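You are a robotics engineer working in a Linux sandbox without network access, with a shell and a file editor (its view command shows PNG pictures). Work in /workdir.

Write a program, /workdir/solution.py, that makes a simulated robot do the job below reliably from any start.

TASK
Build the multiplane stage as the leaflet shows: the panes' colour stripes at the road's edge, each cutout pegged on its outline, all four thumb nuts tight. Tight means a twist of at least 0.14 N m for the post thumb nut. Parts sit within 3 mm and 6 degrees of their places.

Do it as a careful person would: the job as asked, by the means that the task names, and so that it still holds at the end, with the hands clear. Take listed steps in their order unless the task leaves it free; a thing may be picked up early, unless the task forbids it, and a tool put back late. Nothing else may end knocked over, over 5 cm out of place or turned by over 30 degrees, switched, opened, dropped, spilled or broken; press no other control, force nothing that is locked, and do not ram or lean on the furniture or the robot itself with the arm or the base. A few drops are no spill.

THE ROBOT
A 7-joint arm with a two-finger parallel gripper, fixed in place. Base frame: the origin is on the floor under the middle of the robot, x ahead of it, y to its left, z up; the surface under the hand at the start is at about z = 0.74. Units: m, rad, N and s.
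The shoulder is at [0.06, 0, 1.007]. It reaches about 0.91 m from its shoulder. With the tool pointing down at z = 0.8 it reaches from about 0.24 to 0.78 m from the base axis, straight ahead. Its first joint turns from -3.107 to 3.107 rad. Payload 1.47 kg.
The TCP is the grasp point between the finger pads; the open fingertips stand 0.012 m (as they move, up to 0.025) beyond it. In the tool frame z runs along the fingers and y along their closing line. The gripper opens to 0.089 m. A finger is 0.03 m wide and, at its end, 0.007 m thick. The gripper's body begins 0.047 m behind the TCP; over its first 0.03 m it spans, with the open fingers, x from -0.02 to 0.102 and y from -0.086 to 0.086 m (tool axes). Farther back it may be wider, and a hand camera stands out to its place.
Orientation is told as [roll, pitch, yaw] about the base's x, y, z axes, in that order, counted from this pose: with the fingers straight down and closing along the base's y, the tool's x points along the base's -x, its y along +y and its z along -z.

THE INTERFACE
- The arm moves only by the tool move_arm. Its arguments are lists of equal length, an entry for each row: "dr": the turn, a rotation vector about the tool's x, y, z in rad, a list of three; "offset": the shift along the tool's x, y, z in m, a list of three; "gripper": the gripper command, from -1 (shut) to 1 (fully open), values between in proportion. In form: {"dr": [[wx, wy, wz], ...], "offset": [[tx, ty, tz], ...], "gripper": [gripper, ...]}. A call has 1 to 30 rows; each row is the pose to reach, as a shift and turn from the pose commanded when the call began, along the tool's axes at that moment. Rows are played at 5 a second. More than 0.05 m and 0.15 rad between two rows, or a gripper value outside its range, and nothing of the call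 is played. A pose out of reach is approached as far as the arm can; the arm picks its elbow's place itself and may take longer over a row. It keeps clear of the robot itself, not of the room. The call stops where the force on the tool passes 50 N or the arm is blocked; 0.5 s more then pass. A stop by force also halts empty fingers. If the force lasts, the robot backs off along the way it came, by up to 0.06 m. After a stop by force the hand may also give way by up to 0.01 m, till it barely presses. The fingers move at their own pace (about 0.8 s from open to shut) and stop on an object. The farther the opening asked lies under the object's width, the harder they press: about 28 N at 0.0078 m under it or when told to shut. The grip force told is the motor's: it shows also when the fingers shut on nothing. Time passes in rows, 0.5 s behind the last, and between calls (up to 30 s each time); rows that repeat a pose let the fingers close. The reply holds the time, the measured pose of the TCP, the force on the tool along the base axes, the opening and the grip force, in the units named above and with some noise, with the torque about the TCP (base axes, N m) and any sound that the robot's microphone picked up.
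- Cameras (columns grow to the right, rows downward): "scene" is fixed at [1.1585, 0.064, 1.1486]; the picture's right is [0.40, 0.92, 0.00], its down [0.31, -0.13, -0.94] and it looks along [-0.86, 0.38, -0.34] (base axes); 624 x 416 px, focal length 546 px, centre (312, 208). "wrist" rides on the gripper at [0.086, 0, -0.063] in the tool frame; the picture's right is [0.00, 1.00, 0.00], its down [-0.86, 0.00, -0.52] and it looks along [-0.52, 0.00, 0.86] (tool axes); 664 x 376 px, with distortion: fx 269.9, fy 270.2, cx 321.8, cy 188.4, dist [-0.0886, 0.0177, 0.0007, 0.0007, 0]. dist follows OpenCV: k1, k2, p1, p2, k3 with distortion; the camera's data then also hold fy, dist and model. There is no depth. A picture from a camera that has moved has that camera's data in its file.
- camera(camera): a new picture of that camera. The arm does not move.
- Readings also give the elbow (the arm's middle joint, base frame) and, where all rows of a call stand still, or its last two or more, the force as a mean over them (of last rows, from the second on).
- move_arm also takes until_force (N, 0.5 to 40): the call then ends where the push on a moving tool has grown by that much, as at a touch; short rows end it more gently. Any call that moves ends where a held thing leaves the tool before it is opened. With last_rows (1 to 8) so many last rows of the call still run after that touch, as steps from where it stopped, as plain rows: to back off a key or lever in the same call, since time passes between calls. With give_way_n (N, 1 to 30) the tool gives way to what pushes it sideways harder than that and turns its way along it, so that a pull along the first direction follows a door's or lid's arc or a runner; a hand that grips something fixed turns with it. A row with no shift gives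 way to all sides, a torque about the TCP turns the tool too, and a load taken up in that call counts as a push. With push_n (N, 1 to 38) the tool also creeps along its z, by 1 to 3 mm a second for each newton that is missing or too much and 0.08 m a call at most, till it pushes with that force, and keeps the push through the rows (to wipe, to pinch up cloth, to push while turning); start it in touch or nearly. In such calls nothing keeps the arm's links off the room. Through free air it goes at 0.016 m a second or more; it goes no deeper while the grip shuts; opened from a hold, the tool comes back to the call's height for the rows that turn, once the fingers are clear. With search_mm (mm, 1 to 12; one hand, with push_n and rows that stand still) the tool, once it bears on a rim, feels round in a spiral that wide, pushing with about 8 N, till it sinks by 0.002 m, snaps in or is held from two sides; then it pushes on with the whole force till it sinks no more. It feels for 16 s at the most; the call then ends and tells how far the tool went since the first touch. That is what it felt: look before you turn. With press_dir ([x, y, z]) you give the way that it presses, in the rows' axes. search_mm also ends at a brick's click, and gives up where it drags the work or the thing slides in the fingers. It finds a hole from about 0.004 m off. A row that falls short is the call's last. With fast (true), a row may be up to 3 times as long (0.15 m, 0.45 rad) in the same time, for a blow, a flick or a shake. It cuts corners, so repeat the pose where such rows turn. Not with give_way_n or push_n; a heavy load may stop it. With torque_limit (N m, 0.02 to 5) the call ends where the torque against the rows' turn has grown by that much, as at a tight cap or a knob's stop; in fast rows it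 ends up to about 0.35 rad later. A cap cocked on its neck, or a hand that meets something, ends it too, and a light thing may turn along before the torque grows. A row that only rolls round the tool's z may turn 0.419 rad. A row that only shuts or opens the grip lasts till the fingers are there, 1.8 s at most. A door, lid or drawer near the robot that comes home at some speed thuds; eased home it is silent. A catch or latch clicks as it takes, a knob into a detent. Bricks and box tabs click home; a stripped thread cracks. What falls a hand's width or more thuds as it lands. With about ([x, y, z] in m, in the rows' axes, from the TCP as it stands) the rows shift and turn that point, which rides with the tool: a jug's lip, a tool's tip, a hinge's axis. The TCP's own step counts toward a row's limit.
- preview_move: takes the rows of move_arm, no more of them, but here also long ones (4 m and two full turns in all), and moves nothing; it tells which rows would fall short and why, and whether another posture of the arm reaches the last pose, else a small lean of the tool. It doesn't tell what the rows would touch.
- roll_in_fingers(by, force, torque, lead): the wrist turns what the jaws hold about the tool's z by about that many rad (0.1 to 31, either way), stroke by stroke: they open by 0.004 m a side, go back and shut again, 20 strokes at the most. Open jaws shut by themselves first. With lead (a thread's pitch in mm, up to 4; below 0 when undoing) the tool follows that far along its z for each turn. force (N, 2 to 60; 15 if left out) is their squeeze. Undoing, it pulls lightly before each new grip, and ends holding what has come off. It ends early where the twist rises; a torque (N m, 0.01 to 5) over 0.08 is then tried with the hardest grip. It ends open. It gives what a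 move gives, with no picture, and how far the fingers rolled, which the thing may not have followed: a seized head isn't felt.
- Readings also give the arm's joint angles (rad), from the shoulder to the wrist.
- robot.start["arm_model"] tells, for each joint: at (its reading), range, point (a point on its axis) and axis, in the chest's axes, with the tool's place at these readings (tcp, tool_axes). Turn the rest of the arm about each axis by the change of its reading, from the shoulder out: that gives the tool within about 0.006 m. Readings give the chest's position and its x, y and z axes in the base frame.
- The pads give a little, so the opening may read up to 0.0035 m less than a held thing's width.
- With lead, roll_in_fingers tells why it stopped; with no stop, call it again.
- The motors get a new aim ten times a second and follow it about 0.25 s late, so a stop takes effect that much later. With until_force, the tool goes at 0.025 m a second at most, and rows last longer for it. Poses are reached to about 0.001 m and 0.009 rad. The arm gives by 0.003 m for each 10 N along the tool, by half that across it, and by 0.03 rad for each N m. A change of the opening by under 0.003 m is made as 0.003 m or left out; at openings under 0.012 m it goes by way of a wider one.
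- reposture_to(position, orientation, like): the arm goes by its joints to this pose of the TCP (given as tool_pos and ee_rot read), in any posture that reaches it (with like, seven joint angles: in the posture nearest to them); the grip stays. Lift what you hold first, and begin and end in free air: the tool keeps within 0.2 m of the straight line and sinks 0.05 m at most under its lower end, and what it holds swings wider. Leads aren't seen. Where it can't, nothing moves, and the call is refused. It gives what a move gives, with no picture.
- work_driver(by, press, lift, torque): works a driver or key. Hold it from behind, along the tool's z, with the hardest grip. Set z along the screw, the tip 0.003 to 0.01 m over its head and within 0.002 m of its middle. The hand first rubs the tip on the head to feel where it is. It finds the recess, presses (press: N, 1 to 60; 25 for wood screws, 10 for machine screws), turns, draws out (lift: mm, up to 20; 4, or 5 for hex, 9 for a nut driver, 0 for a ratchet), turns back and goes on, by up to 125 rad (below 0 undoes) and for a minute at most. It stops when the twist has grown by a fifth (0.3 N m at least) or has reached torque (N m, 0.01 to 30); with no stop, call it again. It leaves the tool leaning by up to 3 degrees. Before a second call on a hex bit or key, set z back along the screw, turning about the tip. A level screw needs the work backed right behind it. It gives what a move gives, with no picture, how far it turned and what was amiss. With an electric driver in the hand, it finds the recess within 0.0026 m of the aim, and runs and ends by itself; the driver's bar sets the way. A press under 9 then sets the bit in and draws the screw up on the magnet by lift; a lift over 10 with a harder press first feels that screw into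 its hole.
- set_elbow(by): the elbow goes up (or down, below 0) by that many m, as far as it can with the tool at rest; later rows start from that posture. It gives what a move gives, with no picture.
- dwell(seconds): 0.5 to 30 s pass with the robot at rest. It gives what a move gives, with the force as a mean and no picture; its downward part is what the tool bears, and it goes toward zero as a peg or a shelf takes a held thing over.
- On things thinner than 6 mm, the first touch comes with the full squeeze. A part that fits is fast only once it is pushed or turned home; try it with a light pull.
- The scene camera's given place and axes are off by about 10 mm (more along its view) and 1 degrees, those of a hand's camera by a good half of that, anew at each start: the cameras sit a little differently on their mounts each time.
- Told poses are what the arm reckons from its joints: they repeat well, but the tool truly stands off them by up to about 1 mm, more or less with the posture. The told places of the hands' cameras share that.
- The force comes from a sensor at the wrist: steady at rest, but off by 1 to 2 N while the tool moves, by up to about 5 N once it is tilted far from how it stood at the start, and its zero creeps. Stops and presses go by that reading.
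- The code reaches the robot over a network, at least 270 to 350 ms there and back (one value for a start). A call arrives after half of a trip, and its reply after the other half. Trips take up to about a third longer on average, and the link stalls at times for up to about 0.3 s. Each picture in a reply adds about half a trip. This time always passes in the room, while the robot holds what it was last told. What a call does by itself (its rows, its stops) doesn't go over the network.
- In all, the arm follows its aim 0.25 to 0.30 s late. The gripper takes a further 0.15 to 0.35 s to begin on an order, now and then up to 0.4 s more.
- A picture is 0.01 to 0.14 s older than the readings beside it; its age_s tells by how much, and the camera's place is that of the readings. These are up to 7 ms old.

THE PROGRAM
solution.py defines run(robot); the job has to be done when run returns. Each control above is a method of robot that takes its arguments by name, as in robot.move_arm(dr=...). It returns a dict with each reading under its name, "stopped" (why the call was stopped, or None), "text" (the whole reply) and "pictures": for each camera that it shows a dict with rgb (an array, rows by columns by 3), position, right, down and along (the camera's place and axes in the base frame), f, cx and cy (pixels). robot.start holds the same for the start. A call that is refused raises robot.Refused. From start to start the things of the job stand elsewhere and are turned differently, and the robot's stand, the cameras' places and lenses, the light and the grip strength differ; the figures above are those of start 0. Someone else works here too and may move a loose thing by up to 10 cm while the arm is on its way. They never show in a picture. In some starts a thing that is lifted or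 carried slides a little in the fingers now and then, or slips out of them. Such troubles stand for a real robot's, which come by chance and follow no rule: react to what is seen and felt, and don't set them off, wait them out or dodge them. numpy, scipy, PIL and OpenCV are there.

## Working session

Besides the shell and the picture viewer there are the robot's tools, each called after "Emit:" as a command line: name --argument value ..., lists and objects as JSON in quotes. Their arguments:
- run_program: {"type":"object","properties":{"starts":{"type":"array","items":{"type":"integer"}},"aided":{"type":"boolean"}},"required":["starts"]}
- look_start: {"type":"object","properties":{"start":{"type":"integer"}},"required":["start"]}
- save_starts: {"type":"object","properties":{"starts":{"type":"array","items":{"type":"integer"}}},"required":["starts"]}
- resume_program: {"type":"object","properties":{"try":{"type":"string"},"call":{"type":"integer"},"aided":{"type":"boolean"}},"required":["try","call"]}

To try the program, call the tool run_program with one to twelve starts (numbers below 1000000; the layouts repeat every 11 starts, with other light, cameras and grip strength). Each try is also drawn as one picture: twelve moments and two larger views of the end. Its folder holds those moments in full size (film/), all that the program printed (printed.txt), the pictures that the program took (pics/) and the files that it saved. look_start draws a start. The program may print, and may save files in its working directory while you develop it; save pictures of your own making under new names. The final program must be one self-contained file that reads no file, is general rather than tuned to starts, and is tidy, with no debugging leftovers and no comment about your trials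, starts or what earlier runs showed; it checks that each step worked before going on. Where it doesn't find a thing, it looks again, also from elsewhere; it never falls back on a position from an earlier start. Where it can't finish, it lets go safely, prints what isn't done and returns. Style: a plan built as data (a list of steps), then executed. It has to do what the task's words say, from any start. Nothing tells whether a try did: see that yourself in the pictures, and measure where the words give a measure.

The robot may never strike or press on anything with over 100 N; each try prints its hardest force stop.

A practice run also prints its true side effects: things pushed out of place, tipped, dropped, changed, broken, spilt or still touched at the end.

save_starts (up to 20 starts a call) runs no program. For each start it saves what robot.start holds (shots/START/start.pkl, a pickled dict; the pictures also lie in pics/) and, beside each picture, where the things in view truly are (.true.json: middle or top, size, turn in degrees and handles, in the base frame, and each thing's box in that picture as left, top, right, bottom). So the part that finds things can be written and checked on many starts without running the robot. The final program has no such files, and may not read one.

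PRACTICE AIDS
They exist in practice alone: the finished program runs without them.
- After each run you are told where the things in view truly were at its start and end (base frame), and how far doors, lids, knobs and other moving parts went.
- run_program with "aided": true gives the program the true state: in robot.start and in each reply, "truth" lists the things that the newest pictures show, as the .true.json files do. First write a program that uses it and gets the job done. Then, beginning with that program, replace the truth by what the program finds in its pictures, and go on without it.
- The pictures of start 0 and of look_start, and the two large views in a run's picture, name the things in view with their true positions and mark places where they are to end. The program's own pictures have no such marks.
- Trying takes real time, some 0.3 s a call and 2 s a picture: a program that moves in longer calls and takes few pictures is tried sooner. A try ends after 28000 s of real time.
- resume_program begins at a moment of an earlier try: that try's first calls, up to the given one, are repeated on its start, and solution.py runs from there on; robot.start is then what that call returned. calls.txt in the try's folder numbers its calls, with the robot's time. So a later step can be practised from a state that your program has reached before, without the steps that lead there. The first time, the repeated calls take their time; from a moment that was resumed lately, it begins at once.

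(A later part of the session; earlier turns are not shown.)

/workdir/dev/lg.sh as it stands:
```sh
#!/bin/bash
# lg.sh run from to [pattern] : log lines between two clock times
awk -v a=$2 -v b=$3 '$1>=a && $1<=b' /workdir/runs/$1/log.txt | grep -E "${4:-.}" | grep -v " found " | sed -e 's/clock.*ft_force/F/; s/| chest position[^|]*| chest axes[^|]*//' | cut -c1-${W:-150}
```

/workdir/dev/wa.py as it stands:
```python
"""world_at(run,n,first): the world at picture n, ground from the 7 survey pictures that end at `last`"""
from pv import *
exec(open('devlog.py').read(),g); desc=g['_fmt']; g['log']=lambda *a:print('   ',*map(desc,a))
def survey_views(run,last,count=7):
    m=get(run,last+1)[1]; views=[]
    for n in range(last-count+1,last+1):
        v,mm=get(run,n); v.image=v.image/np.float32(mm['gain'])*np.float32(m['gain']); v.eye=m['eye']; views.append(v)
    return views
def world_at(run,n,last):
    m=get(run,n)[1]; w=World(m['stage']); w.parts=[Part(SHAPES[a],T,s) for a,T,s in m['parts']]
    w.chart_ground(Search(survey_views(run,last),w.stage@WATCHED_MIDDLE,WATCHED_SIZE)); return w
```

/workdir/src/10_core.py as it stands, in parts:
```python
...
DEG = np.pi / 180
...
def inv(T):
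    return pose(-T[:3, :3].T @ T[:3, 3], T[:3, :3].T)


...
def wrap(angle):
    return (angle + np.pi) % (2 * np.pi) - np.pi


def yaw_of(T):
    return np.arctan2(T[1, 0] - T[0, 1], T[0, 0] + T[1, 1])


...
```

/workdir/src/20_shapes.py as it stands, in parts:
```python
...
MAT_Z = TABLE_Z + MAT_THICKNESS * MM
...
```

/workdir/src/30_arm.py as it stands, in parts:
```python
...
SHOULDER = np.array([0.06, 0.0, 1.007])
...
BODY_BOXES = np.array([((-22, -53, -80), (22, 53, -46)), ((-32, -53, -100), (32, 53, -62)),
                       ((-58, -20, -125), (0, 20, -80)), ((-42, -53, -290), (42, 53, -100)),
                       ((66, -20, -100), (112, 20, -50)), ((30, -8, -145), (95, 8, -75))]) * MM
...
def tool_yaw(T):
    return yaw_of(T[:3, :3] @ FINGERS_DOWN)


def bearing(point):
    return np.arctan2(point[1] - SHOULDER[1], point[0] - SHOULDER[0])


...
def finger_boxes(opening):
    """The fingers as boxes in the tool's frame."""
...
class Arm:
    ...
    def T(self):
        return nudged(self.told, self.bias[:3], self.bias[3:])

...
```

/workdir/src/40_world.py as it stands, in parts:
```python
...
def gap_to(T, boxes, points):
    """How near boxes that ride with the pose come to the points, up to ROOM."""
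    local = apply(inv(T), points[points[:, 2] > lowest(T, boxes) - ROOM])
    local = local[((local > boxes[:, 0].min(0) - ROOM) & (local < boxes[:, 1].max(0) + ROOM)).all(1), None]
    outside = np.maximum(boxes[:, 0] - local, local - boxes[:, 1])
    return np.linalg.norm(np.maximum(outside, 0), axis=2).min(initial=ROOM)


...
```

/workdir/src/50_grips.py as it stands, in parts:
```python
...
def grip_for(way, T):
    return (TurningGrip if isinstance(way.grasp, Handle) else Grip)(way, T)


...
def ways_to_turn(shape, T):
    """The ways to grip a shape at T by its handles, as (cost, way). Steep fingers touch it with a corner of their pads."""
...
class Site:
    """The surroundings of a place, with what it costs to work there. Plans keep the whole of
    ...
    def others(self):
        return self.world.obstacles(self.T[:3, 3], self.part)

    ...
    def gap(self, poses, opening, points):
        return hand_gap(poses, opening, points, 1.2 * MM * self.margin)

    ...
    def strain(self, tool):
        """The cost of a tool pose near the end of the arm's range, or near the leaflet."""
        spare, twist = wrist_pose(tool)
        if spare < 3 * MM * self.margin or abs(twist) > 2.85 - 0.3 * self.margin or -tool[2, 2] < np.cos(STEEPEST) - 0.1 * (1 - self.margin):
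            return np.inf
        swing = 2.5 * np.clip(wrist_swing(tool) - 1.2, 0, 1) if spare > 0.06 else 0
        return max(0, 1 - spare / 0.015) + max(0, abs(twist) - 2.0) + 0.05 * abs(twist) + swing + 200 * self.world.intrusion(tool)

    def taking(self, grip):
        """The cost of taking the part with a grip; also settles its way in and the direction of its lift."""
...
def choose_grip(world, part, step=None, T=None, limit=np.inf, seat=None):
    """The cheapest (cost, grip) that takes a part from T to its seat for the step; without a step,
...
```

View /workdir/tmp/a.png

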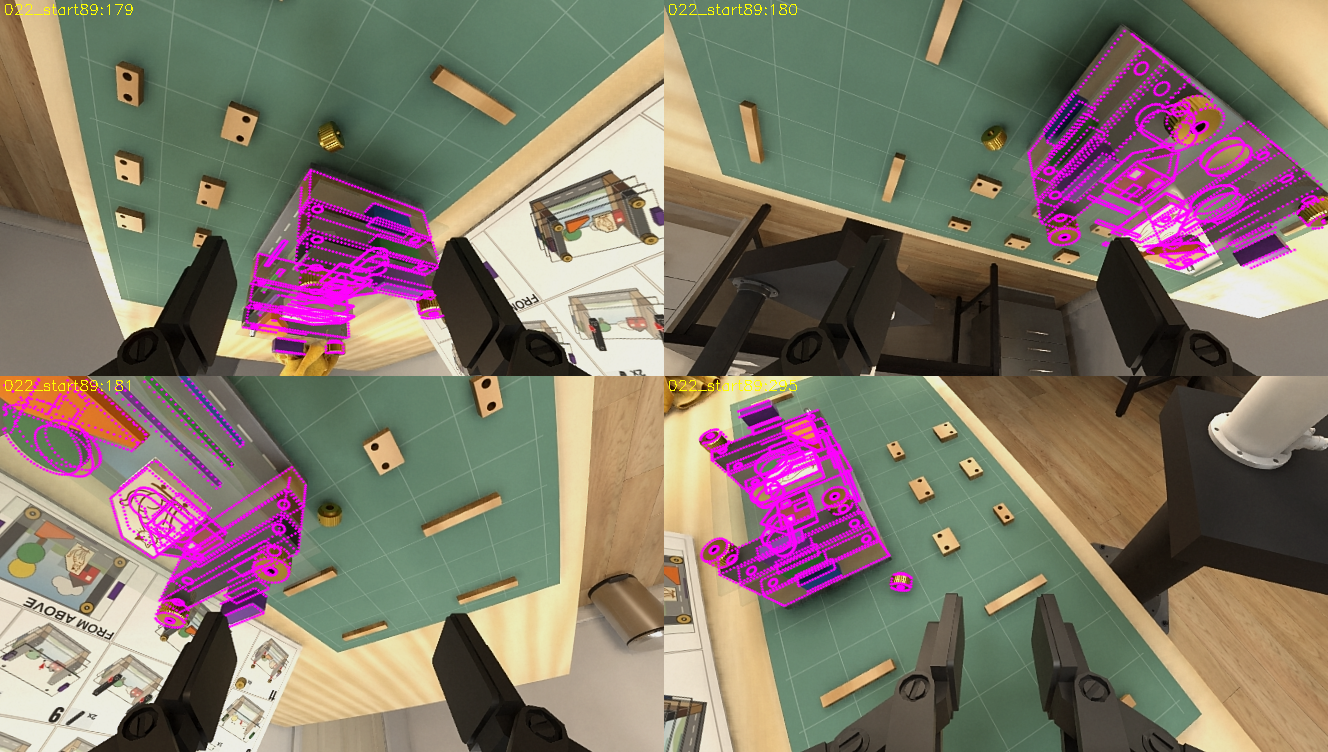

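```bash
cd /workdir/dev; export OMP_NUM_THREADS=1; cat > t_turn3.py <<'E'
from wa import *
import time
run='022_start89'
w=world_at(run,184,178); print([(p.shape.name,desc(inv(w.stage)@p.T)) for p in w.loose])
w=world_at(run,295,288); nut=[p for p in w.loose][0]
print(desc(inv(w.stage)@nut.T), 'axis in stage', (inv(w.stage)@nut.T)[:3,2].round(2), 'bearing in stage', round((bearing(nut.T[:3,3])-yaw_of(w.stage))/DEG), 'r',np.hypot(*(nut.T[:2,3]-SHOULDER[:2])).round(3))
t=time.time(); c,gr=choose_grip(w,nut); print(c,desc(gr),time.time()-t)
site=Site(w,nut,nut.T); C=Counter()
for cost,way in sorted(ways_to_turn(nut.shape,nut.T),key=lambda w:w[0]):
    g2=grip_for(way,nut.T)
    s=site.strain(g2.tool); fg=gap_to(g2.tool,finger_boxes(g2.opening),site.others[site.others[:,2]>MAT_Z+.002]); bg=gap_to(g2.tool,BODY_BOXES,site.others)
    C[(round(way.lean/DEG),round(wrap(tool_yaw(g2.tool)-yaw_of(w.stage))/DEG/20)*20,'strain' if s==np.inf else 'fing' if fg<.0015 else 'body' if bg<.0015 else 'ground' if site.gap([g2.tool],g2.opening,site.everything)<.0015 else 'path' if site.taking(g2)==np.inf else 'ok')]+=1
for k in sorted(C): print(k,C[k])
E
python t_turn3.py
```

```text
[]
<-123.9 -56.5 -0.2 y60.0 t90.0> axis in stage [-0.87  0.5   0.  ] bearing in stage 87 r 0.572
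9.622459911809752 g0,0/1000 f1 l58 d2 sh-6 axial 4.129575490951538
(-37, -40, 'body') 14
(-37, -40, 'fing') 50
(-37, -20, 'body') 24
(-37, -20, 'fing') 66
(-37, -20, 'strain') 26
(-37, 140, 'fing') 64
(-37, 160, 'fing') 118
(-28, -40, 'fing') 60
(-28, -40, 'ground') 18
(-28, -20, 'fing') 92
(-28, -20, 'ground') 12
(-28, -20, 'strain') 30
(-28, 140, 'fing') 78
(-28, 160, 'fing') 136
(-15, -40, 'fing') 83
(-15, -40, 'ground') 21
(-15, -20, 'fing') 118
(-15, -20, 'strain') 48
(-15, 140, 'fing') 104
(-15, 160, 'fing') 170
(0, -20, 'fing') 322
(0, 160, 'fing') 322
(15, -40, 'fing') 104
(15, -20, 'fing') 170
(15, 140, 'fing') 83
(15, 140, 'ground') 21
(15, 160, 'fing') 114
(15, 160, 'strain') 48
(30, -40, 'fing') 76
(30, -20, 'fing') 134
(30, 140, 'fing') 53
(30, 140, 'ground') 23
(30, 160, 'fing') 89
(30, 160, 'ground') 15
(30, 160, 'strain') 30
(40, -40, 'fing') 62
(40, -20, 'fing') 112
(40, 140, 'fing') 28
(40, 140, 'ground') 8
(40, 140, 'strain') 26
(40, 160, 'fing') 64
(40, 160, 'ground') 20
(40, 160, 'strain') 28
(50, -40, 'fing') 58
(50, -20, 'fing') 98
(50, 140, 'fing') 24
(50, 140, 'ground') 10
(50, 140, 'strain') 24
(50, 160, 'fing') 21
(50, 160, 'ground') 17
(50, 160, 'path') 4
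(50, 160, 'strain') 58
(58, -40, 'fing') 60
(58, -20, 'fing') 98
(58, 140, 'fing') 24
(58, 140, 'ground') 10
(58, 140, 'strain') 26
(58, 160, 'fing') 17
(58, 160, 'ground') 14
(58, 160, 'ok') 2
(58, 160, 'path') 3
(58, 160, 'strain') 64
(65, -40, 'fing') 34
(65, -40, 'strain') 26
(65, -20, 'fing') 70
(65, -20, 'strain') 26
(65, 140, 'body') 12
(65, 140, 'fing') 19
(65, 140, 'ground') 3
(65, 140, 'strain') 26
(65, 160, 'strain') 98
```

```bash
cd /workdir; W=170 dev/lg.sh 022_start102 400 1700 "TAKE|TROUBLE|gripped|INSPECT|PUT|refit |STEP|put down"
```

```text
 420 p56 STEP blue pane(0,0) 0.966
 420 p56 TAKE blue pane <254.9 15.4 0.7 y0.0 t0.0> g-97,0/0 f0 l10 d12
 423 p57 refit blue pane 0.703 0.774 0.774 [0.0 0.4 0.4 0.4 6.0 -1.6] tilt 0.346
 425 p58 refit blue pane 0.638 0.76 0.747 [0.1 -0.1 0.2 -0.8 7.1 0.3] tilt 0.41
 431 p58 gripped 0.0118 0.012 [-0.7 -0.3 0.0 1.5 3.6 -3.1]
 454 p61 STEP sun(36,32) 4.24
 454 p61 TAKE sun <-111.0 -247.7 -4.7 y-1.7 t25.5> g0,0/165 f1 l-10 d6
 469 p62 refit sun 0.832 0.843 0.843 [-0.3 -0.1 -0.2 0.2 0.1 0.3] tilt 25.6
 471 p63 refit sun 0.801 0.832 0.812 [-0.1 -0.0 -0.6 -5.2 1.3 0.9] tilt 25.3
 478 p63 gripped 0.0314 0.032 [-0.4 0.1 -1.0 0.7 -1.7 6.7]
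 481 p64 PUT DOWN <164.7 -53.2 3.9 y0.0 t21.0>
 494 p65 put down at 1
 521 p68 INSPECT sun 0.852 0.931 0 <166.7 -54.0 3.5 y101.8 t21.2>
 521 p68 STEP sun(36,32) 1.46
 521 p68 TAKE sun <166.7 -54.0 3.5 y-174.1 t21.2> g0,0/165 f0 l10 d6
 532 p69 refit sun 0.781 0.867 0.868 [-0.1 -0.1 0.1 -6.9 0.6 0.4] tilt 20.8
 535 p70 refit sun 0.809 0.876 0.889 [0.1 -0.0 -0.2 1.1 -0.5 -1.9] tilt 20.9
 541 p70 gripped 0 0.032 [-1.0 0.4 -0.1 1.8 3.6 2.2]
 544 p70 TROUBLE the sun was not gripped as meant
 599 p80 INSPECT sun 0.848 0.936 0 <160.9 -50.1 3.5 y83.7 t21.2>
 599 p80 TAKE thumb nut <135.1 57.5 3.0 y-9.8 t0.0> g0,0/135 f1 l10 d7
 617 p81 refit first 0.495 0.77
 617 p81 refit thumb nut 0.495 0.77 0.771 [0.1 -0.0 0.1 -1.2 2.0 -0.0] tilt 0.132
 619 p82 refit first 0.539 0.844
 619 p82 refit thumb nut 0.539 0.844 0.903 [-0.0 0.0 0.4 -3.1 6.3 -0.2] tilt 0.405
 626 p82 gripped 0 0.0203 [-0.5 -0.2 0.1 2.0 -1.2 3.9]
 629 p82 TROUBLE the thumb nut was not gripped as meant
 680 p92 INSPECT thumb nut 0.705 0.883 0 <136.1 61.8 3.4 y-0.2 t0.3>
 680 p92 TAKE thumb nut <136.1 61.8 3.4 y-0.2 t0.0> g0,0/105 f1 l10 d10 sh8
 695 p93 refit thumb nut 0.602 0.844 0.843 [0.2 0.1 0.1 0.1 1.7 -0.1] tilt 0.0996
 698 p94 refit thumb nut 0.569 0.792 0.74 [-0.1 -0.0 0.3 0.2 3.5 0.1] tilt 0.2
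 704 p94 gripped 0.0196 0.0203 [0.9 -1.1 -1.1 -1.0 1.7 4.2]
 708 p95 PUT DOWN <-50.4 -113.5 3.1 y120.0 t0.0>
 722 p96 put down at 1.43
 748 p99 INSPECT thumb nut 0.619 0.722 0 <-50.5 -114.4 3.2 y8.9 t1.5>
 748 p99 STEP sun(36,32) 2.41
 748 p99 TAKE sun <160.9 -50.0 3.6 y172.4 t20.9> g0,0/0 f1 l0 d6
 764 p100 refit sun 0.851 0.945 0.945 [0.1 -0.1 0.0 2.6 -0.8 -0.8] tilt 21.1
 766 p101 refit sun 0.865 0.933 0.924 [-0.1 -0.0 -0.3 4.6 -2.0 -1.2] tilt 21.4
 772 p101 gripped 0.0318 0.032 [-1.1 0.3 -0.5 0.5 2.4 -3.5]
 776 p102 PUT DOWN <190.8 -57.7 3.2 y45.0 t21.0>
 791 p103 put down at -2.38
 818 p106 INSPECT sun 0.874 0.93 0 <192.9 -60.0 3.4 y40.5 t21.9>
 818 p106 STEP sun(36,32) 0.947
 818 p106 TAKE sun <192.9 -60.0 3.4 y45.9 t21.9> g0,0/150 f1 l10 d6
 825 p107 refit sun 0.784 0.972 0.972 [0.2 0.4 0.2 -3.3 0.9 -1.2] tilt 22
 828 p108 refit sun 0.781 0.953 0.938 [0.1 -0.1 0.0 1.9 -0.5 1.2] tilt 21.9
 834 p108 gripped 0 0.032 [0.4 -0.2 0.2 -2.8 -1.7 -0.8]
 837 p108 TROUBLE the sun was not gripped as meant
 896 p118 INSPECT sun 0.831 0.94 0 <182.2 -64.4 3.3 y68.8 t21.8>
 896 p118 STEP sun(36,32) 3.03
 896 p118 TAKE sun <182.2 -64.4 3.4 y78.3 t21.8> g0,0/29 f1 l-10 d6
 911 p119 refit sun 0.803 0.948 0.943 [0.0 -0.3 0.1 -0.0 7.3 -0.7] tilt 21.4
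 913 p120 refit sun 0.815 0.927 0.916 [-0.1 -0.0 -0.3 2.0 -1.9 1.4] tilt 21.5
 919 p120 gripped 0 0.032 [-0.0 -0.8 -1.0 -0.2 3.5 -0.3]
 923 p120 TROUBLE the sun was not gripped as meant
 988 p130 INSPECT sun 0.876 0.928 0 <182.1 -51.8 3.4 y-171.3 t22.0>
 988 p130 STEP sun(36,32) 1.85
 988 p130 TAKE sun <182.1 -51.8 3.4 y-136.4 t22.0> g0,0/0 f0 l0 d6
1008 p131 refit sun 0.892 0.933 0.934 [-0.2 -0.2 0.1 5.1 3.2 0.7] tilt 21.6
1010 p132 refit sun 0.894 0.934 0.941 [-0.1 0.3 -0.2 0.5 0.9 -0.1] tilt 21.6
1016 p132 gripped 0.0318 0.032 [-1.0 -0.7 -0.9 4.2 -0.5 -0.7]
1020 p133 PUT DOWN <196.0 -56.6 3.2 y-90.0 t21.0>
1032 p134 put down at -2.24
1060 p137 INSPECT sun 0.852 0.947 0 <196.9 -56.0 3.5 y-4.8 t21.8>
1060 p137 STEP sun(36,32) 1.59
1060 p137 TAKE sun <196.9 -56.0 3.5 y-90.6 t21.8> g0,0/165 f1 l0 d4
1072 p138 refit sun 0.927 0.962 0.962 [0.0 -0.5 0.1 0.9 2.6 1.0] tilt 21.7
1075 p139 refit sun 0.92 0.949 0.936 [-0.1 0.1 -0.3 1.0 2.9 0.5] tilt 21.5
1081 p139 gripped 0 0.032 [-0.7 -0.7 0.0 0.0 -0.2 -0.6]
1085 p139 TROUBLE the sun was not gripped as meant
1148 p149 INSPECT sun 0.845 0.942 0 <205.1 -43.1 3.5 y102.0 t21.8>
1148 p149 STEP sun(36,32) 2
1148 p149 TAKE sun <205.1 -43.1 3.5 y77.9 t21.8> g0,0/0 f1 l0 d6
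1175 p150 refit sun 0.929 0.95 0.953 [-0.0 -0.1 -0.0 1.2 0.2 0.1] tilt 21.8
1177 p151 refit sun 0.897 0.941 0.928 [-0.1 0.0 -0.1 2.9 -0.1 0.4] tilt 21.7
1183 p151 gripped 0.0318 0.032 [-1.8 -0.1 -0.3 0.2 -1.1 3.4]
1187 p152 PUT DOWN <196.8 -54.7 3.2 y45.0 t21.0>
1199 p153 put down at -2.66
1226 p156 INSPECT sun 0.88 0.928 0 <198.3 -56.5 3.6 y54.2 t21.8>
1226 p156 STEP sun(36,32) 1.99
1226 p156 TAKE sun <198.3 -56.5 3.6 y45.6 t21.8> g0,0/135 f1 l20 d6
1236 p157 refit sun 0.814 0.974 0.975 [0.1 0.1 0.2 -0.9 1.9 -2.0] tilt 21.8
1238 p158 refit sun 0.79 0.967 0.961 [0.0 0.1 0.0 -0.4 0.2 -1.2] tilt 21.8
1244 p158 gripped 0 0.032 [-0.5 -0.1 -0.2 0.3 2.2 3.4]
1248 p158 TROUBLE the sun was not gripped as meant
1312 p168 INSPECT sun 0.83 0.933 0 <221.2 -59.9 4.4 y73.1 t1.5>
1312 p168 STEP sun(36,32) 0.889
1312 p168 TAKE sun <221.2 -59.9 4.4 y73.1 t0.0> g0,0/90 f1 l0 d6
1329 p169 refit sun 0.722 0.973 0.973 [0.1 0.2 0.2 -5.0 -0.5 0.3] tilt 0.288
1331 p170 refit sun 0.749 0.958 0.945 [0.1 -0.0 -0.1 -6.8 -6.6 0.5] tilt 0.546
1338 p170 gripped 0 0.032 [0.1 0.2 1.2 2.6 -0.8 1.1]
1341 p170 TROUBLE the sun was not gripped as meant
1402 p180 INSPECT sun 0.873 0.947 0 <193.4 -48.8 3.9 y-68.6 t0.2>
1402 p180 STEP sun(36,32) 0.167
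1402 p180 TAKE sun <193.4 -48.8 4.1 y-68.6 t0.0> g0,0/45 f0 l0 d6
1417 p181 refit sun 0.747 0.973 0.973 [0.0 -0.0 0.2 -2.2 1.2 -0.5] tilt 0.146
1419 p182 refit first 0.264 0.487
1419 p182 refit sun 0.264 0.487 0.0683 [0.0 0.0 0.2 -2.0 0.4 -0.6] tilt 0.119
1419 p182 TROUBLE the sun isn't where it was
1480 p192 INSPECT sun 0.881 0.947 0 <257.3 -46.7 3.3 y-81.8 t21.7>
1480 p192 STEP sun(36,32) 0.976
1480 p192 TAKE sun <257.3 -46.7 3.3 y-104.3 t21.7> g0,0/0 f0 l0 d6
1503 p193 refit sun 0.904 0.948 0.948 [-0.3 -0.4 0.1 1.2 2.9 0.8] tilt 21.5
1505 p194 refit sun 0.875 0.941 0.94 [0.0 0.2 -0.2 0.8 -1.7 1.2] tilt 21.6
1512 p194 gripped 0.0318 0.032 [-1.3 -0.5 -1.6 0.7 4.9 4.2]
1515 p195 PUT DOWN <199.0 -56.6 3.2 y-90.0 t21.0>
1529 p196 put down at -2.16
1557 p199 INSPECT sun 0.819 0.939 0 <199.6 -56.3 3.5 y-29.8 t21.9>
1557 p199 STEP sun(36,32) 1.69
1557 p199 TAKE sun <199.6 -56.3 3.5 y-90.3 t21.9> g0,0/150 f0 l10 d6
1563 p200 refit sun 0.569 0.961 0.961 [0.2 0.2 0.4 -3.4 -1.3 -1.9] tilt 22
1565 p201 refit sun 0.67 0.948 0.941 [0.1 -0.0 -0.1 0.8 2.3 1.5] tilt 21.8
1571 p201 gripped 0 0.032 [-1.1 -0.1 -0.2 -1.2 -0.3 -4.5]
1574 p201 TROUBLE the sun was not gripped as meant
1632 p211 INSPECT sun 0.833 0.933 0 <197.5 -66.3 3.4 y1.2 t21.8>
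1632 p211 STEP sun(36,32) 3.01
1632 p211 TROUBLE there's no place to set the sun down
```

```bash
cd /workdir; ls runs/022_start102; W=200 dev/lg.sh 022_start102 0 130 "calib|hint"; W=200 dev/lg.sh 022_start102 520 545; head -c 1500 runs/022_start102/calls.txt; grep -n " 53[0-9]\.\| 54[0-4]\." runs/022_start102/calls.txt | cut -c1-400 | head -20
```

```text
calls.txt
film
film.png
log.txt
meta.pkl
pics
printed.txt
solution.py
truth.pkl
   7 p2 stage hint 0.802 <352.0 579.5 759.0 y0.0 t0.0>
  26 p6 calibrate 0.794 <350.1 568.5 758.9 y-0.2 t0.0> [3.3 8.8 2.5 -3.4 -1.5 -0.5]
  49 p13 calibrate 0.763 <350.2 568.5 758.9 y0.0 t0.0> [4.3 9.4 2.5 -1.1 -4.5 -4.3]
 521 p68 INSPECT sun 0.852 0.931 0 <166.7 -54.0 3.5 y101.8 t21.2>
 521 p68 STEP sun(36,32) 1.46
 521 p68 TAKE sun <166.7 -54.0 3.5 y-174.1 t21.2> g0,0/165 f0 l10 d6
 532 p69 refit sun 0.781 0.867 0.868 [-0.1 -0.1 0.1 -6.9 0.6 0.4] tilt 20.8
 535 p70 refit sun 0.809 0.876 0.889 [0.1 -0.0 -0.2 1.1 -0.5 -1.9] tilt 20.9
 541 p70 gripped 0 0.032 [-1.0 0.4 -0.1 1.8 3.6 2.2]
 544 p70 TROUBLE the sun was not gripped as meant
1 0.2 s camera
2 2.7 s move_arm
3 7.0 s move_arm
4 7.2 s camera
5 11.2 s move_arm
6 11.5 s camera
7 14.2 s move_arm
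8 15.3 s move_arm
9 15.6 s camera
10 19.3 s move_arm
11 19.6 s camera
12 22.3 s move_arm
13 23.5 s move_arm
14 25.2 s reposture_to
15 26.5 s move_arm
16 26.8 s camera
17 30.2 s move_arm
18 31.3 s move_arm
19 31.6 s camera
20 34.2 s move_arm
21 34.5 s camera
22 36.6 s move_arm
23 36.9 s camera
24 40.0 s move_arm
25 40.3 s camera
26 42.7 s move_arm
27 43.0 s camera
28 45.7 s move_arm
29 46.0 s camera
30 49.0 s move_arm
31 49.3 s camera
32 63.7 s move_arm
33 64.0 s camera
34 66.9 s move_arm
35 67.2 s camera
36 69.2 s move_arm
37 71.5 s move_arm
38 73.7 s move_arm
39 76.0 s move_arm
40 77.2 s move_arm
41 78.9 s move_arm
42 80.9 s move_arm
43 81.2 s camera
44 83.7 s move_arm
45 84.1 s camera
46 86.0 s move_arm
47 87.1 s move_arm
48 87.4 s camera
49 89.9 s move_arm
50 90.9 s move_arm
51 92.8 s reposture_to
52 94.0 s move_arm
53 94.3 s camera
54 96.7 s move_arm
55 96.9 s camera
56 99.8 s move_arm
57 100.0 s camera
58 102.2 s move_arm
59 102.5 s camera
60 118.3 s move_arm
61 119.6 s move_arm
62 119.8 s camera
63 121.5 s move_arm
64 125.9 s move_arm
65 126.9 s move_arm
66 127.2 s camera
67 131.9 s move_arm
68 133.5 s move_arm
69 133.8 s camera
70 140.4 s move_arm
71 142.0 s move_arm
72 144.3 s move_arm
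73 144.6 s camera
74 146.7 s move_arm
75 147.0 s camera
76 148.6 s move_arm
77 150.9 s move_arm
78 152.5 s move_arm
79 154.0 s move_arm
80 155.9 s move_arm
81 156.2 s came276:276 532.5 s move_arm
277:277 532.9 s camera
278:278 535.1 s move_arm
279:279 535.4 s camera
280:280 537.0 s move_arm
281:281 539.3 s move_arm
282:282 541.1 s move_arm
283:283 543.0 s move_arm
284:284 544.2 s move_arm
```

```bash
cd /workdir; for r in runs/022_start*; do echo $r $(grep " gripped " $r/log.txt | awk '{printf "%.1f ", ($4-$5)*1000}'); done; for r in runs/022_start*; do echo $r $(grep "put down at" $r/log.txt | awk '{printf "%.1f ", $6}'); done
```

```text
runs/022_start101 -20.3 0.0 -1.1 -1.1 -0.7 0.0 0.0 0.0 0.0 0.0 0.0 -0.2 0.0 0.0 0.0 -0.4 0.0 0.0 0.0 0.0 0.0 0.0 0.0 -0.7 0.5 -0.7 -0.7
runs/022_start102 -20.3 0.0 -0.3 -0.3 0.4 0.1 0.1 -0.2 -0.6 -32.0 0.0 -20.3 0.0 -0.7 -0.2 -32.0 0.0 -32.0 0.0 -0.2 -32.0 0.0 -0.2 -32.0 0.0 -32.0 0.0 -0.2 -32.0 0.0
runs/022_start89 0.1 0.4 -0.2 -0.2 0.0 0.0 0.0 0.0 0.1 0.1 -0.3 0.0 0.0 0.0 0.0 0.0 -0.1 0.0 0.0 0.0 -0.1 0.0 -0.8 0.4 -1.1 0.0 0.0 0.0 0.0 0.0 0.0 0.0 0.0 0.0
runs/022_start92 0.0 -0.7 0.1 0.5 -1.1 0.0 0.0 0.0 0.0 0.0 0.0 0.0 0.0 0.0 -0.4 0.0 0.0 0.0 0.0 0.0 0.0 0.1 0.1 0.5 0.1
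runs/022_start93 0.6 -1.2 0.6 0.6 0.0 0.0 -0.1 0.0 0.0 -0.4 0.0 0.0 -0.1 -0.1 -0.2 0.0 0.0 0.7 0.0 -0.1 0.1 -0.1 0.2 0.2 0.6 -1.2
runs/022_start94 0.3 -0.4 0.3 -0.2 -0.2 -0.1 -0.1 -0.2 -0.5 -0.1 -0.2 -0.2 -0.1 -0.1 -0.2 -0.2 -0.2 -0.2 -0.1 -0.2 -0.1 0.3 0.3 0.3 0.3
runs/022_start95 0.2 0.4 -1.2 -0.7 -1.2 -0.1 0.4 -0.1 -1.2 -0.1 0.0 0.0 0.0 0.0 -0.1 -0.1 -0.1 0.0 0.0 0.1 -0.1 -0.1 0.0 0.0 0.1 0.2 0.4 0.4 0.4
runs/022_start96 -0.7 0.6 -0.7 0.6 0.0 0.0 0.0 0.1 -0.1 -0.1 -0.3 -0.2 0.0 0.0 0.1 0.1 0.1 0.0 0.0 0.1 0.0 0.0 0.6 -0.7 0.2 -1.2
runs/022_start97 0.0 0.5 0.5 -0.3 -1.1 -0.1 -0.1 -0.1 0.0 -0.1 0.0 -0.4 0.0 0.0 -0.1 -0.1 0.0 0.0 -0.5 0.0 -0.1 -0.1 -0.1 0.0 0.0 0.0 0.5 0.5 0.1 0.5
runs/022_start98 0.1 -0.7 -0.3 -0.7 0.0 0.0 0.0 0.0 0.0 -0.2 0.0 0.0 0.0 -0.5 0.0 0.0 1.2 0.0 0.0 0.0 0.0 -0.7 0.5 -1.1 -0.7
runs/022_start99 0.0 0.0 0.5 0.5 -0.1 -0.1 0.0 0.0 0.0 0.3 -0.1 -0.1 -0.1 0.0 -0.5 -0.1 -0.1 -0.1 0.0 0.0 0.1 0.1 0.5 0.0 -1.1 0.0 0.0 0.0 0.0
runs/022_start101 0.7 1.2 0.9 -0.4 2.4 2.6
runs/022_start102 0.0 1.0 0.3 1.0 1.4 -2.4 -2.2 -2.7 -2.2
runs/022_start89 -0.6 0.7 1.2 0.0 0.1 8.1
runs/022_start92 -1.6 0.5 0.3 0.7 -0.5 0.3
runs/022_start93 0.1 0.3 0.1 0.8 -2.1 4.2 8.8
runs/022_start94 -0.5 0.1 0.3 -0.4 -1.6 -1.4
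runs/022_start95 0.4 1.2 -0.6 -0.2 -0.4 -1.9 0.5 0.4
runs/022_start96 0.6 -0.8 -0.8 0.1 2.6 0.1 0.0
runs/022_start97 0.1 0.6 0.9 1.0 -0.3 0.1 -0.7 0.1
runs/022_start98 0.3 0.5 0.9 -0.2 2.7 8.8
runs/022_start99 -0.3 -0.2 0.1 0.5
```

```bash
cd /workdir; W=200 dev/lg.sh 022_start102 100 270 ; echo; W=200 dev/lg.sh 022_start101 0 260 "calib|TAKE|grip|refit|TROUBLE|INSP|approach"; for r in runs/02[12]_start*; do echo $r $(grep calibrate $r/log.txt | tail -1 | cut -d' ' -f5-); done
```

```text
 102 p22 relocate [np.float64(0.76), np.float64(0.76), np.float64(0.39), np.float64(0.24)] [-0.1 -0.0 -0.0 0.1 -0.0 -0.1]
 133 p25 INSPECT thumb nut 0.603 0.769 0 <135.0 57.8 3.0 y-9.8 t5.0>
 133 p25 missing []
 133 p25 TAKE thumb nut <-116.9 -38.2 3.1 y-0.2 t0.0> g0,0/75 f0 l0 d10
 144 p26 refit thumb nut 0.785 0.949 0.949 [-0.3 0.4 0.0 -0.7 -1.3 -0.3] tilt 0.0866
 146 p27 refit thumb nut 0.69 0.81 0.701 [-0.1 0.3 0.3 -1.0 -2.7 -0.5] tilt 0.163
 152 p27 gripped 0.02 0.0203 [-0.9 0.9 -0.3 -0.4 -2.7 0.0]
 155 p28 hold 0.669 [0.0 0.2 0.1 -0.2 2.2 0.0] slid 0.686 [0.0 0.3 0.1 -0.4 18.0 0.1]
 155 p28 PUT DOWN <33.6 -158.5 3.1 y-165.0 t0.0>
 163 p29 hold 0.671 [0.0 0.2 0.1 -0.0 2.7 0.0] slid 0.696 [0.0 0.3 0.1 -0.1 20.7 0.1]
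 167 p29 lower False -0.148 [0.2 0.1 -0.3] [-0.01, 0.03, 0.0]
 169 p29 lower True 5.05 [0.0 0.0 0.4] [0.03, -0.01, -0.01]
 171 p29 lower True 5.05 [-0.5 -0.1 0.3] [0.03, -0.07, -0.01]
 171 p29 put down at 0.0498
 198 p32 INSPECT thumb nut 0.608 0.768 0 <33.9 -157.9 3.3 y178.8 t3.1>
 198 p32 TAKE thumb nut <117.1 -38.2 3.1 y-0.1 t0.0> g0,0/105 f1 l0 d10
 210 p33 refit first 0.482 0.799
 210 p33 refit thumb nut 0.482 0.799 0.796 [0.0 0.2 0.1 -0.7 3.5 -0.1] tilt 0.203
 213 p34 refit first 0.51 0.825
 213 p34 refit thumb nut 0.51 0.825 0.835 [0.2 -0.1 0.6 -3.2 10.8 -0.1] tilt 0.643
 219 p34 gripped 0.02 0.0203 [-0.4 0.3 0.2 1.1 -2.9 1.4]
 223 p35 hold 0.742 [0.1 0.3 0.2 0.2 1.5 -0.0] slid 0.752 [0.0 0.3 0.3 0.7 12.4 -0.1]
 223 p35 PUT DOWN <99.6 -155.5 3.1 y15.0 t0.0>
 227 p36 hold 0.769 [0.1 0.3 0.2 0.2 0.2 -0.0] slid 0.774 [0.0 0.3 0.4 1.1 -1.1 -0.0]
 231 p36 lower False 0.131 [0.0 0.2 -0.2] [0.0, 0.0, -0.01]
 233 p36 lower True 6.03 [0.2 0.2 0.3] [0.0, 0.01, -0.01]
 234 p36 lower True 6.03 [0.0 0.2 0.3] [-0.01, 0.0, 0.0]
 234 p36 put down at 1.03
 248 p36 straightened [1.407, 0.424, -0.752, 1.817, 0.637, 0.995, 1.648] [0.59, 0.288, 0.183, 1.808, 0.22, 0.944, 1.927] None
 267 p38 straightened [0.225, 0.417, 0.745, 1.822, -0.632, 0.986, -1.649] [0.922, 0.283, -0.051, 1.81, -0.272, 0.948, -1.887] None
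 269 p39 INSPECT thumb nut 0.566 0.731 0 <98.9 -156.1 3.2 y18.2 t2.4>
 269 p39 TAKE thumb nut <-116.9 38.7 3.1 y-14.2 t0.0> g0,0/105 f0 l0 d10

  21 p6 calibrate 0.834 <449.1 520.4 759.0 y0.1 t0.0> [1.4 1.9 -3.0 -9.1 3.5 -1.6]
  42 p13 calibrate 0.849 <449.1 520.4 759.1 y0.0 t0.0> [1.8 2.2 -2.8 -7.8 1.5 -0.7]
  42 p13 TAKE thumb nut <-171.7 8.6 3.0 y1.0 t0.0> g0,0/90 f1 l10 d7 sh-8
  58 p14 refit thumb nut 0.724 0.839 0.839 [0.5 0.3 0.0 -0.1 0.3 -0.4] tilt 0.0176
  61 p15 refit first 0.499 0.708
  61 p15 refit thumb nut 0.499 0.708 0.618 [-0.2 -0.1 0.4 0.5 -0.1 -0.7] tilt 0.0291
  67 p15 gripped 0 0.0203 [-0.3 -0.0 0.2 1.8 1.4 2.0]
  70 p15 TROUBLE the thumb nut was not gripped as meant
 131 p25 INSPECT thumb nut 0.641 0.773 0 <-107.5 0.8 2.9 y7.1 t2.5>
 131 p25 TAKE thumb nut <122.1 -52.8 3.0 y-0.1 t0.0> g0,0/105 f1 l0 d10
 139 p26 refit thumb nut 0.656 0.882 0.883 [0.2 -0.1 0.1 -1.3 2.7 -0.0] tilt 0.172
 142 p27 refit thumb nut 0.633 0.848 0.812 [0.2 0.1 0.3 -2.7 5.1 -0.2] tilt 0.328
 148 p27 gripped 0.0192 0.0203 [0.2 -0.4 0.2 -2.2 -0.6 0.5]
 190 p32 INSPECT thumb nut 0.583 0.745 0 <-143.9 45.0 2.9 y3.8 t2.0>
 190 p32 TAKE thumb nut <126.1 -0.9 3.0 y0.5 t0.0> g0,0/165 f1 l10 d10
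 200 p33 refit thumb nut 0.709 0.931 0.93 [0.1 -0.1 0.1 -2.4 0.6 -0.0] tilt 0.142
 203 p34 refit thumb nut 0.601 0.845 0.762 [-0.0 0.0 0.1 0.6 -0.4 0.4] tilt 0.044
 209 p34 gripped 0.0192 0.0203 [1.3 0.5 -1.5 -0.5 -0.9 0.5]
 255 p39 INSPECT thumb nut 0.656 0.787 0 <143.4 -44.8 2.9 y-39.7 t3.8>
 255 p39 TAKE thumb nut <-107.5 0.8 3.0 y7.1 t0.0> g0,0/90 f1 l10 d10
runs/021_start77 calibrate 0.819 <298.8 520.5 758.6 y-0.0 t0.0> [-2.0 1.5 -4.4 -14.7 3.6 6.7]
runs/021_start78 calibrate 0.724 <613.5 331.6 758.3 y-45.0 t0.0> [4.2 2.6 3.5 -0.3 1.2 -1.6]
runs/021_start79 calibrate 0.859 <449.0 521.3 759.3 y-0.0 t0.0> [2.0 -6.3 -3.2 2.3 -7.3 3.4]
runs/021_start80 calibrate 0.844 <349.9 568.6 758.7 y-0.1 t0.0> [-3.0 -2.3 -1.1 -0.9 7.8 -6.1]
runs/021_start81 calibrate 0.838 <668.7 -0.2 758.9 y-90.1 t0.0> [3.2 7.2 10.7 -0.3 1.1 1.1]
runs/021_start82 calibrate 0.737 <349.4 519.8 758.3 y0.0 t0.0> [9.4 5.4 1.1 1.3 -1.6 1.8]
runs/021_start83 calibrate 0.779 <349.8 518.9 758.5 y-0.1 t0.0> [-1.2 0.3 -8.3 7.9 3.0 -1.9]
runs/021_start84 calibrate 0.833 <300.7 569.9 757.7 y-0.2 t0.0> [5.1 -2.2 -4.9 16.4 -2.8 3.6]
runs/021_start85 calibrate 0.831 <469.6 -300.4 759.3 y-90.0 t0.0> [-1.7 -4.7 -5.1 0.1 4.1 1.2]
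runs/021_start86 calibrate 0.771 <351.5 568.9 759.0 y-0.1 t0.0> [-0.2 5.3 -0.2 -0.3 6.4 -4.2]
runs/021_start87 calibrate 0.84 <349.8 520.4 759.3 y-0.0 t0.0> [-1.1 5.2 -2.0 -4.7 -1.1 4.2]
runs/022_start101 calibrate 0.849 <449.1 520.4 759.1 y0.0 t0.0> [1.8 2.2 -2.8 -7.8 1.5 -0.7]
runs/022_start102 calibrate 0.763 <350.2 568.5 758.9 y0.0 t0.0> [4.3 9.4 2.5 -1.1 -4.5 -4.3]
runs/022_start89 calibrate 0.857 <614.9 330.5 759.0 y-45.1 t0.0> [-5.3 2.6 -6.0 -8.5 -6.9 -5.8]
runs/022_start92 calibrate 0.832 <670.2 1.9 758.1 y-89.8 t0.0> [6.1 -0.8 -1.8 -4.0 4.1 0.4]
runs/022_start93 calibrate 0.797 <350.8 520.1 758.8 y-0.0 t0.0> [-3.0 -0.8 0.5 -1.0 -3.9 2.0]
runs/022_start94 calibrate 0.81 <349.5 521.6 757.9 y-0.0 t0.0> [-2.6 5.8 -6.1 2.4 -1.5 -4.5]
runs/022_start95 calibrate 0.832 <300.6 569.8 758.5 y-0.1 t0.0> [-1.6 -5.0 -6.6 4.8 2.3 0.0]
runs/022_start96 calibrate 0.809 <470.4 -300.5 758.9 y-90.0 t0.0> [-7.4 0.8 -10.0 2.2 2.4 -10.3]
runs/022_start97 calibrate 0.837 <349.3 569.2 759.2 y0.0 t0.0> [3.9 1.5 3.4 4.5 -4.9 -15.2]
runs/022_start98 calibrate 0.755 <351.8 519.1 759.1 y-0.1 t0.0> [-4.0 -4.5 -4.5 -4.5 0.5 2.7]
runs/022_start99 calibrate 0.862 <301.3 519.3 758.7 y-0.0 t0.0> [2.2 -1.0 5.4 3.0 -0.4 -1.5]
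```

```bash
cd /workdir/dev; export OMP_NUM_THREADS=1; python pv.py full 022_start102:70 022_start102:82 022_start102:102 022_start102:170
```

```text
(no output)
```

View /workdir/tmp/a.png

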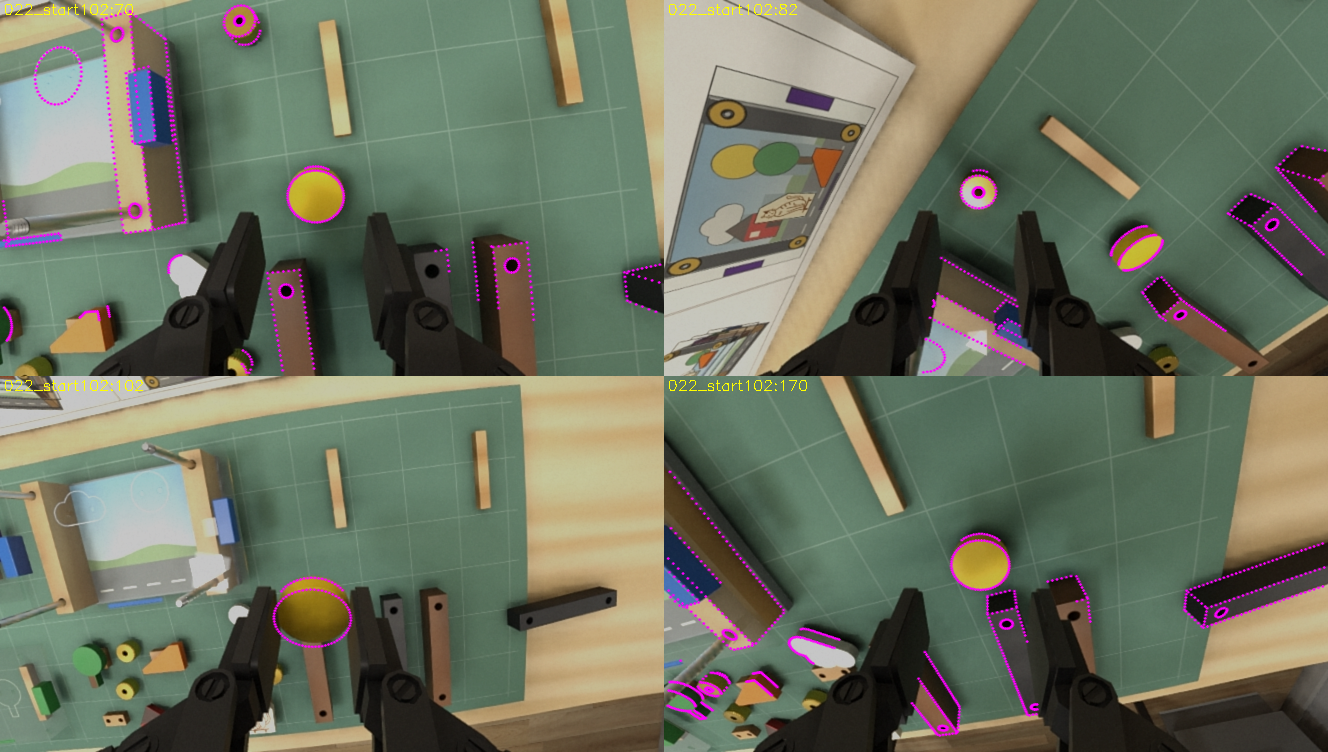

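Emit:
save_starts --starts '[101,102,99,89]'

```text
shots/101: start.pkl, pics/000_scene.true.json, pics/000_wrist.true.json
shots/102: start.pkl, pics/000_scene.true.json, pics/000_wrist.true.json
shots/99: start.pkl, pics/000_scene.true.json, pics/000_wrist.true.json
shots/89: start.pkl, pics/000_scene.true.json, pics/000_wrist.true.json
```

```bash
cd /workdir; sed -n 1,140p src/10_core.py
```

```text
import copy
import itertools
import re
from collections import Counter, deque, namedtuple
from contextlib import suppress
from functools import cache, cached_property

import cv2
import numpy as np
from scipy import ndimage
from scipy.spatial import ConvexHull, cKDTree
from scipy.spatial.transform import Rotation

MM = 0.001
DEG = np.pi / 180
UP = np.array([0.0, 0.0, 1.0])


# ---------------------------------------------------------------- poses (4 x 4)

def pose(xyz=(0, 0, 0), turn=(0, 0, 0)):
    """A pose from a place and a rotation vector or matrix."""
    T = np.eye(4)
    turn = np.asarray(turn, float)
    T[:3, :3] = turn if turn.ndim == 2 else cv2.Rodrigues(turn)[0]
    T[:3, 3] = xyz
    return T


def flat(x, y, z, yaw=0.0):
    return pose((x, y, z), (0, 0, yaw))


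def inv(T):
    return pose(-T[:3, :3].T @ T[:3, 3], T[:3, :3].T)


def apply(T, points):
    return np.asarray(points) @ T[:3, :3].T + T[:3, 3]


def rotvec(R):
    return Rotation.from_matrix(R[:3, :3]).as_rotvec()


def nudged(T, shift=(0, 0, 0), turn=(0, 0, 0)):
    """T shifted, and turned about its own origin, along the outer axes."""
    return pose(T[:3, 3] + shift, pose(turn=turn)[:3, :3] @ T[:3, :3])


def raised(T, by):
    return nudged(T, (0, 0, by))


def difference(A, B):
    """The shift and turn that nudge B onto A."""
    return np.r_[A[:3, 3] - B[:3, 3], rotvec(A[:3, :3] @ B[:3, :3].T)]


def wrap(angle):
    return (angle + np.pi) % (2 * np.pi) - np.pi


def yaw_of(T):
    return np.arctan2(T[1, 0] - T[0, 1], T[0, 0] + T[1, 1])


def tilt_of(T):
    return np.arccos(np.clip(T[2, 2], -1, 1))


def unit(v):
    v = np.asarray(v, float)
    return v / np.maximum(np.linalg.norm(v, axis=-1, keepdims=True), 1e-12)


# ---------------------------------------------------------------- pictures

class View:
    """A picture with its camera. `eye` is the camera's true pose in its told pose."""

    def __init__(self, picture, eye=None):
        self.image = np.asarray(picture["rgb"], np.float32)
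        axes = np.array([picture["right"], picture["down"], picture["along"]], float).T
        self.told = pose(picture["position"], Rotation.from_matrix(axes).as_matrix())
        self.eye = np.eye(4) if eye is None else eye
        self.focal = np.array([picture["f"], picture.get("fy", picture["f"])], float)
        self.centre = np.array([picture["cx"], picture["cy"]], float) - 0.5
        self.lens = np.array(picture.get("dist", np.zeros(5)), float)
        self.clear_to = np.full(self.image.shape[:2], np.inf, np.float32)

    @property
    def pose(self):
        return self.told @ self.eye

    @property
    def place(self):
        return self.pose[:3, 3]

    def project(self, points):
        """Pixels of points in the base frame; far off the picture for those behind it."""
        q = apply(inv(self.pose), points)
        depth = np.maximum(q[..., 2], 1e-4)
        x, y = np.clip(q[..., 0] / depth, -3, 3), np.clip(q[..., 1] / depth, -3, 3)
        k1, k2, p1, p2, k3 = self.lens
        r2 = x * x + y * y
        scale = 1 + r2 * (k1 + r2 * (k2 + r2 * k3))
        bent = np.stack([x * scale + 2 * p1 * x * y + p2 * (r2 + 2 * x * x),
                         y * scale + p1 * (r2 + 2 * y * y) + 2 * p2 * x * y], -1)
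        return np.where((r2 < 4)[..., None], bent * self.focal + self.centre, -999.0)

    def rays(self, pixels):
        pixels = np.asarray(pixels, float)
        K = np.array([[self.focal[0], 0, self.centre[0]], [0, self.focal[1], self.centre[1]], [0, 0, 1]])
        xy = cv2.undistortPointsIter(pixels.reshape(-1, 1, 2), K, self.lens, None, None, (3, 20, 1e-6))
        rays = np.c_[xy.reshape(-1, 2), np.ones(len(xy))] @ self.pose[:3, :3].T
        return unit(rays).reshape(pixels.shape[:-1] + (3,))

    def on_level(self, pixels, z):
        rays = self.rays(pixels)
        return self.place + rays * ((z - self.place[2]) / np.minimum(rays[..., 2], -1e-3))[..., None]

    @cached_property
    def ray_grid(self):
        rows, columns = self.clear_to.shape
        return self.rays(np.stack(np.meshgrid(np.arange(0.5, columns, 2), np.arange(0.5, rows, 2)), -1))

    def hidden_by(self, T, boxes):
        """A copy that doesn't see behind the boxes, which are given by their low and high corners in T."""
        inverse = 1 / (self.ray_grid @ T[:3, :3] + 1e-9).astype(np.float32).transpose(2, 0, 1)
        nearest = np.full(inverse.shape[1:], np.inf, np.float32)
        for corners in (boxes - apply(inv(T), self.place)).astype(np.float32):
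            a, b = corners[:, :, None, None] * inverse
            enter, leave = np.minimum(a, b).max(0), np.maximum(a, b).min(0)
            nearest = np.where((enter < leave) & (enter > 0), np.minimum(nearest, enter), nearest)
        view = copy.copy(self)
        view.clear_to = np.minimum(self.clear_to, cv2.resize(nearest, self.clear_to.shape[::-1], interpolation=cv2.INTER_NEAREST))
        return view

    def shows(self, points, pixels=None, margin=3):
```

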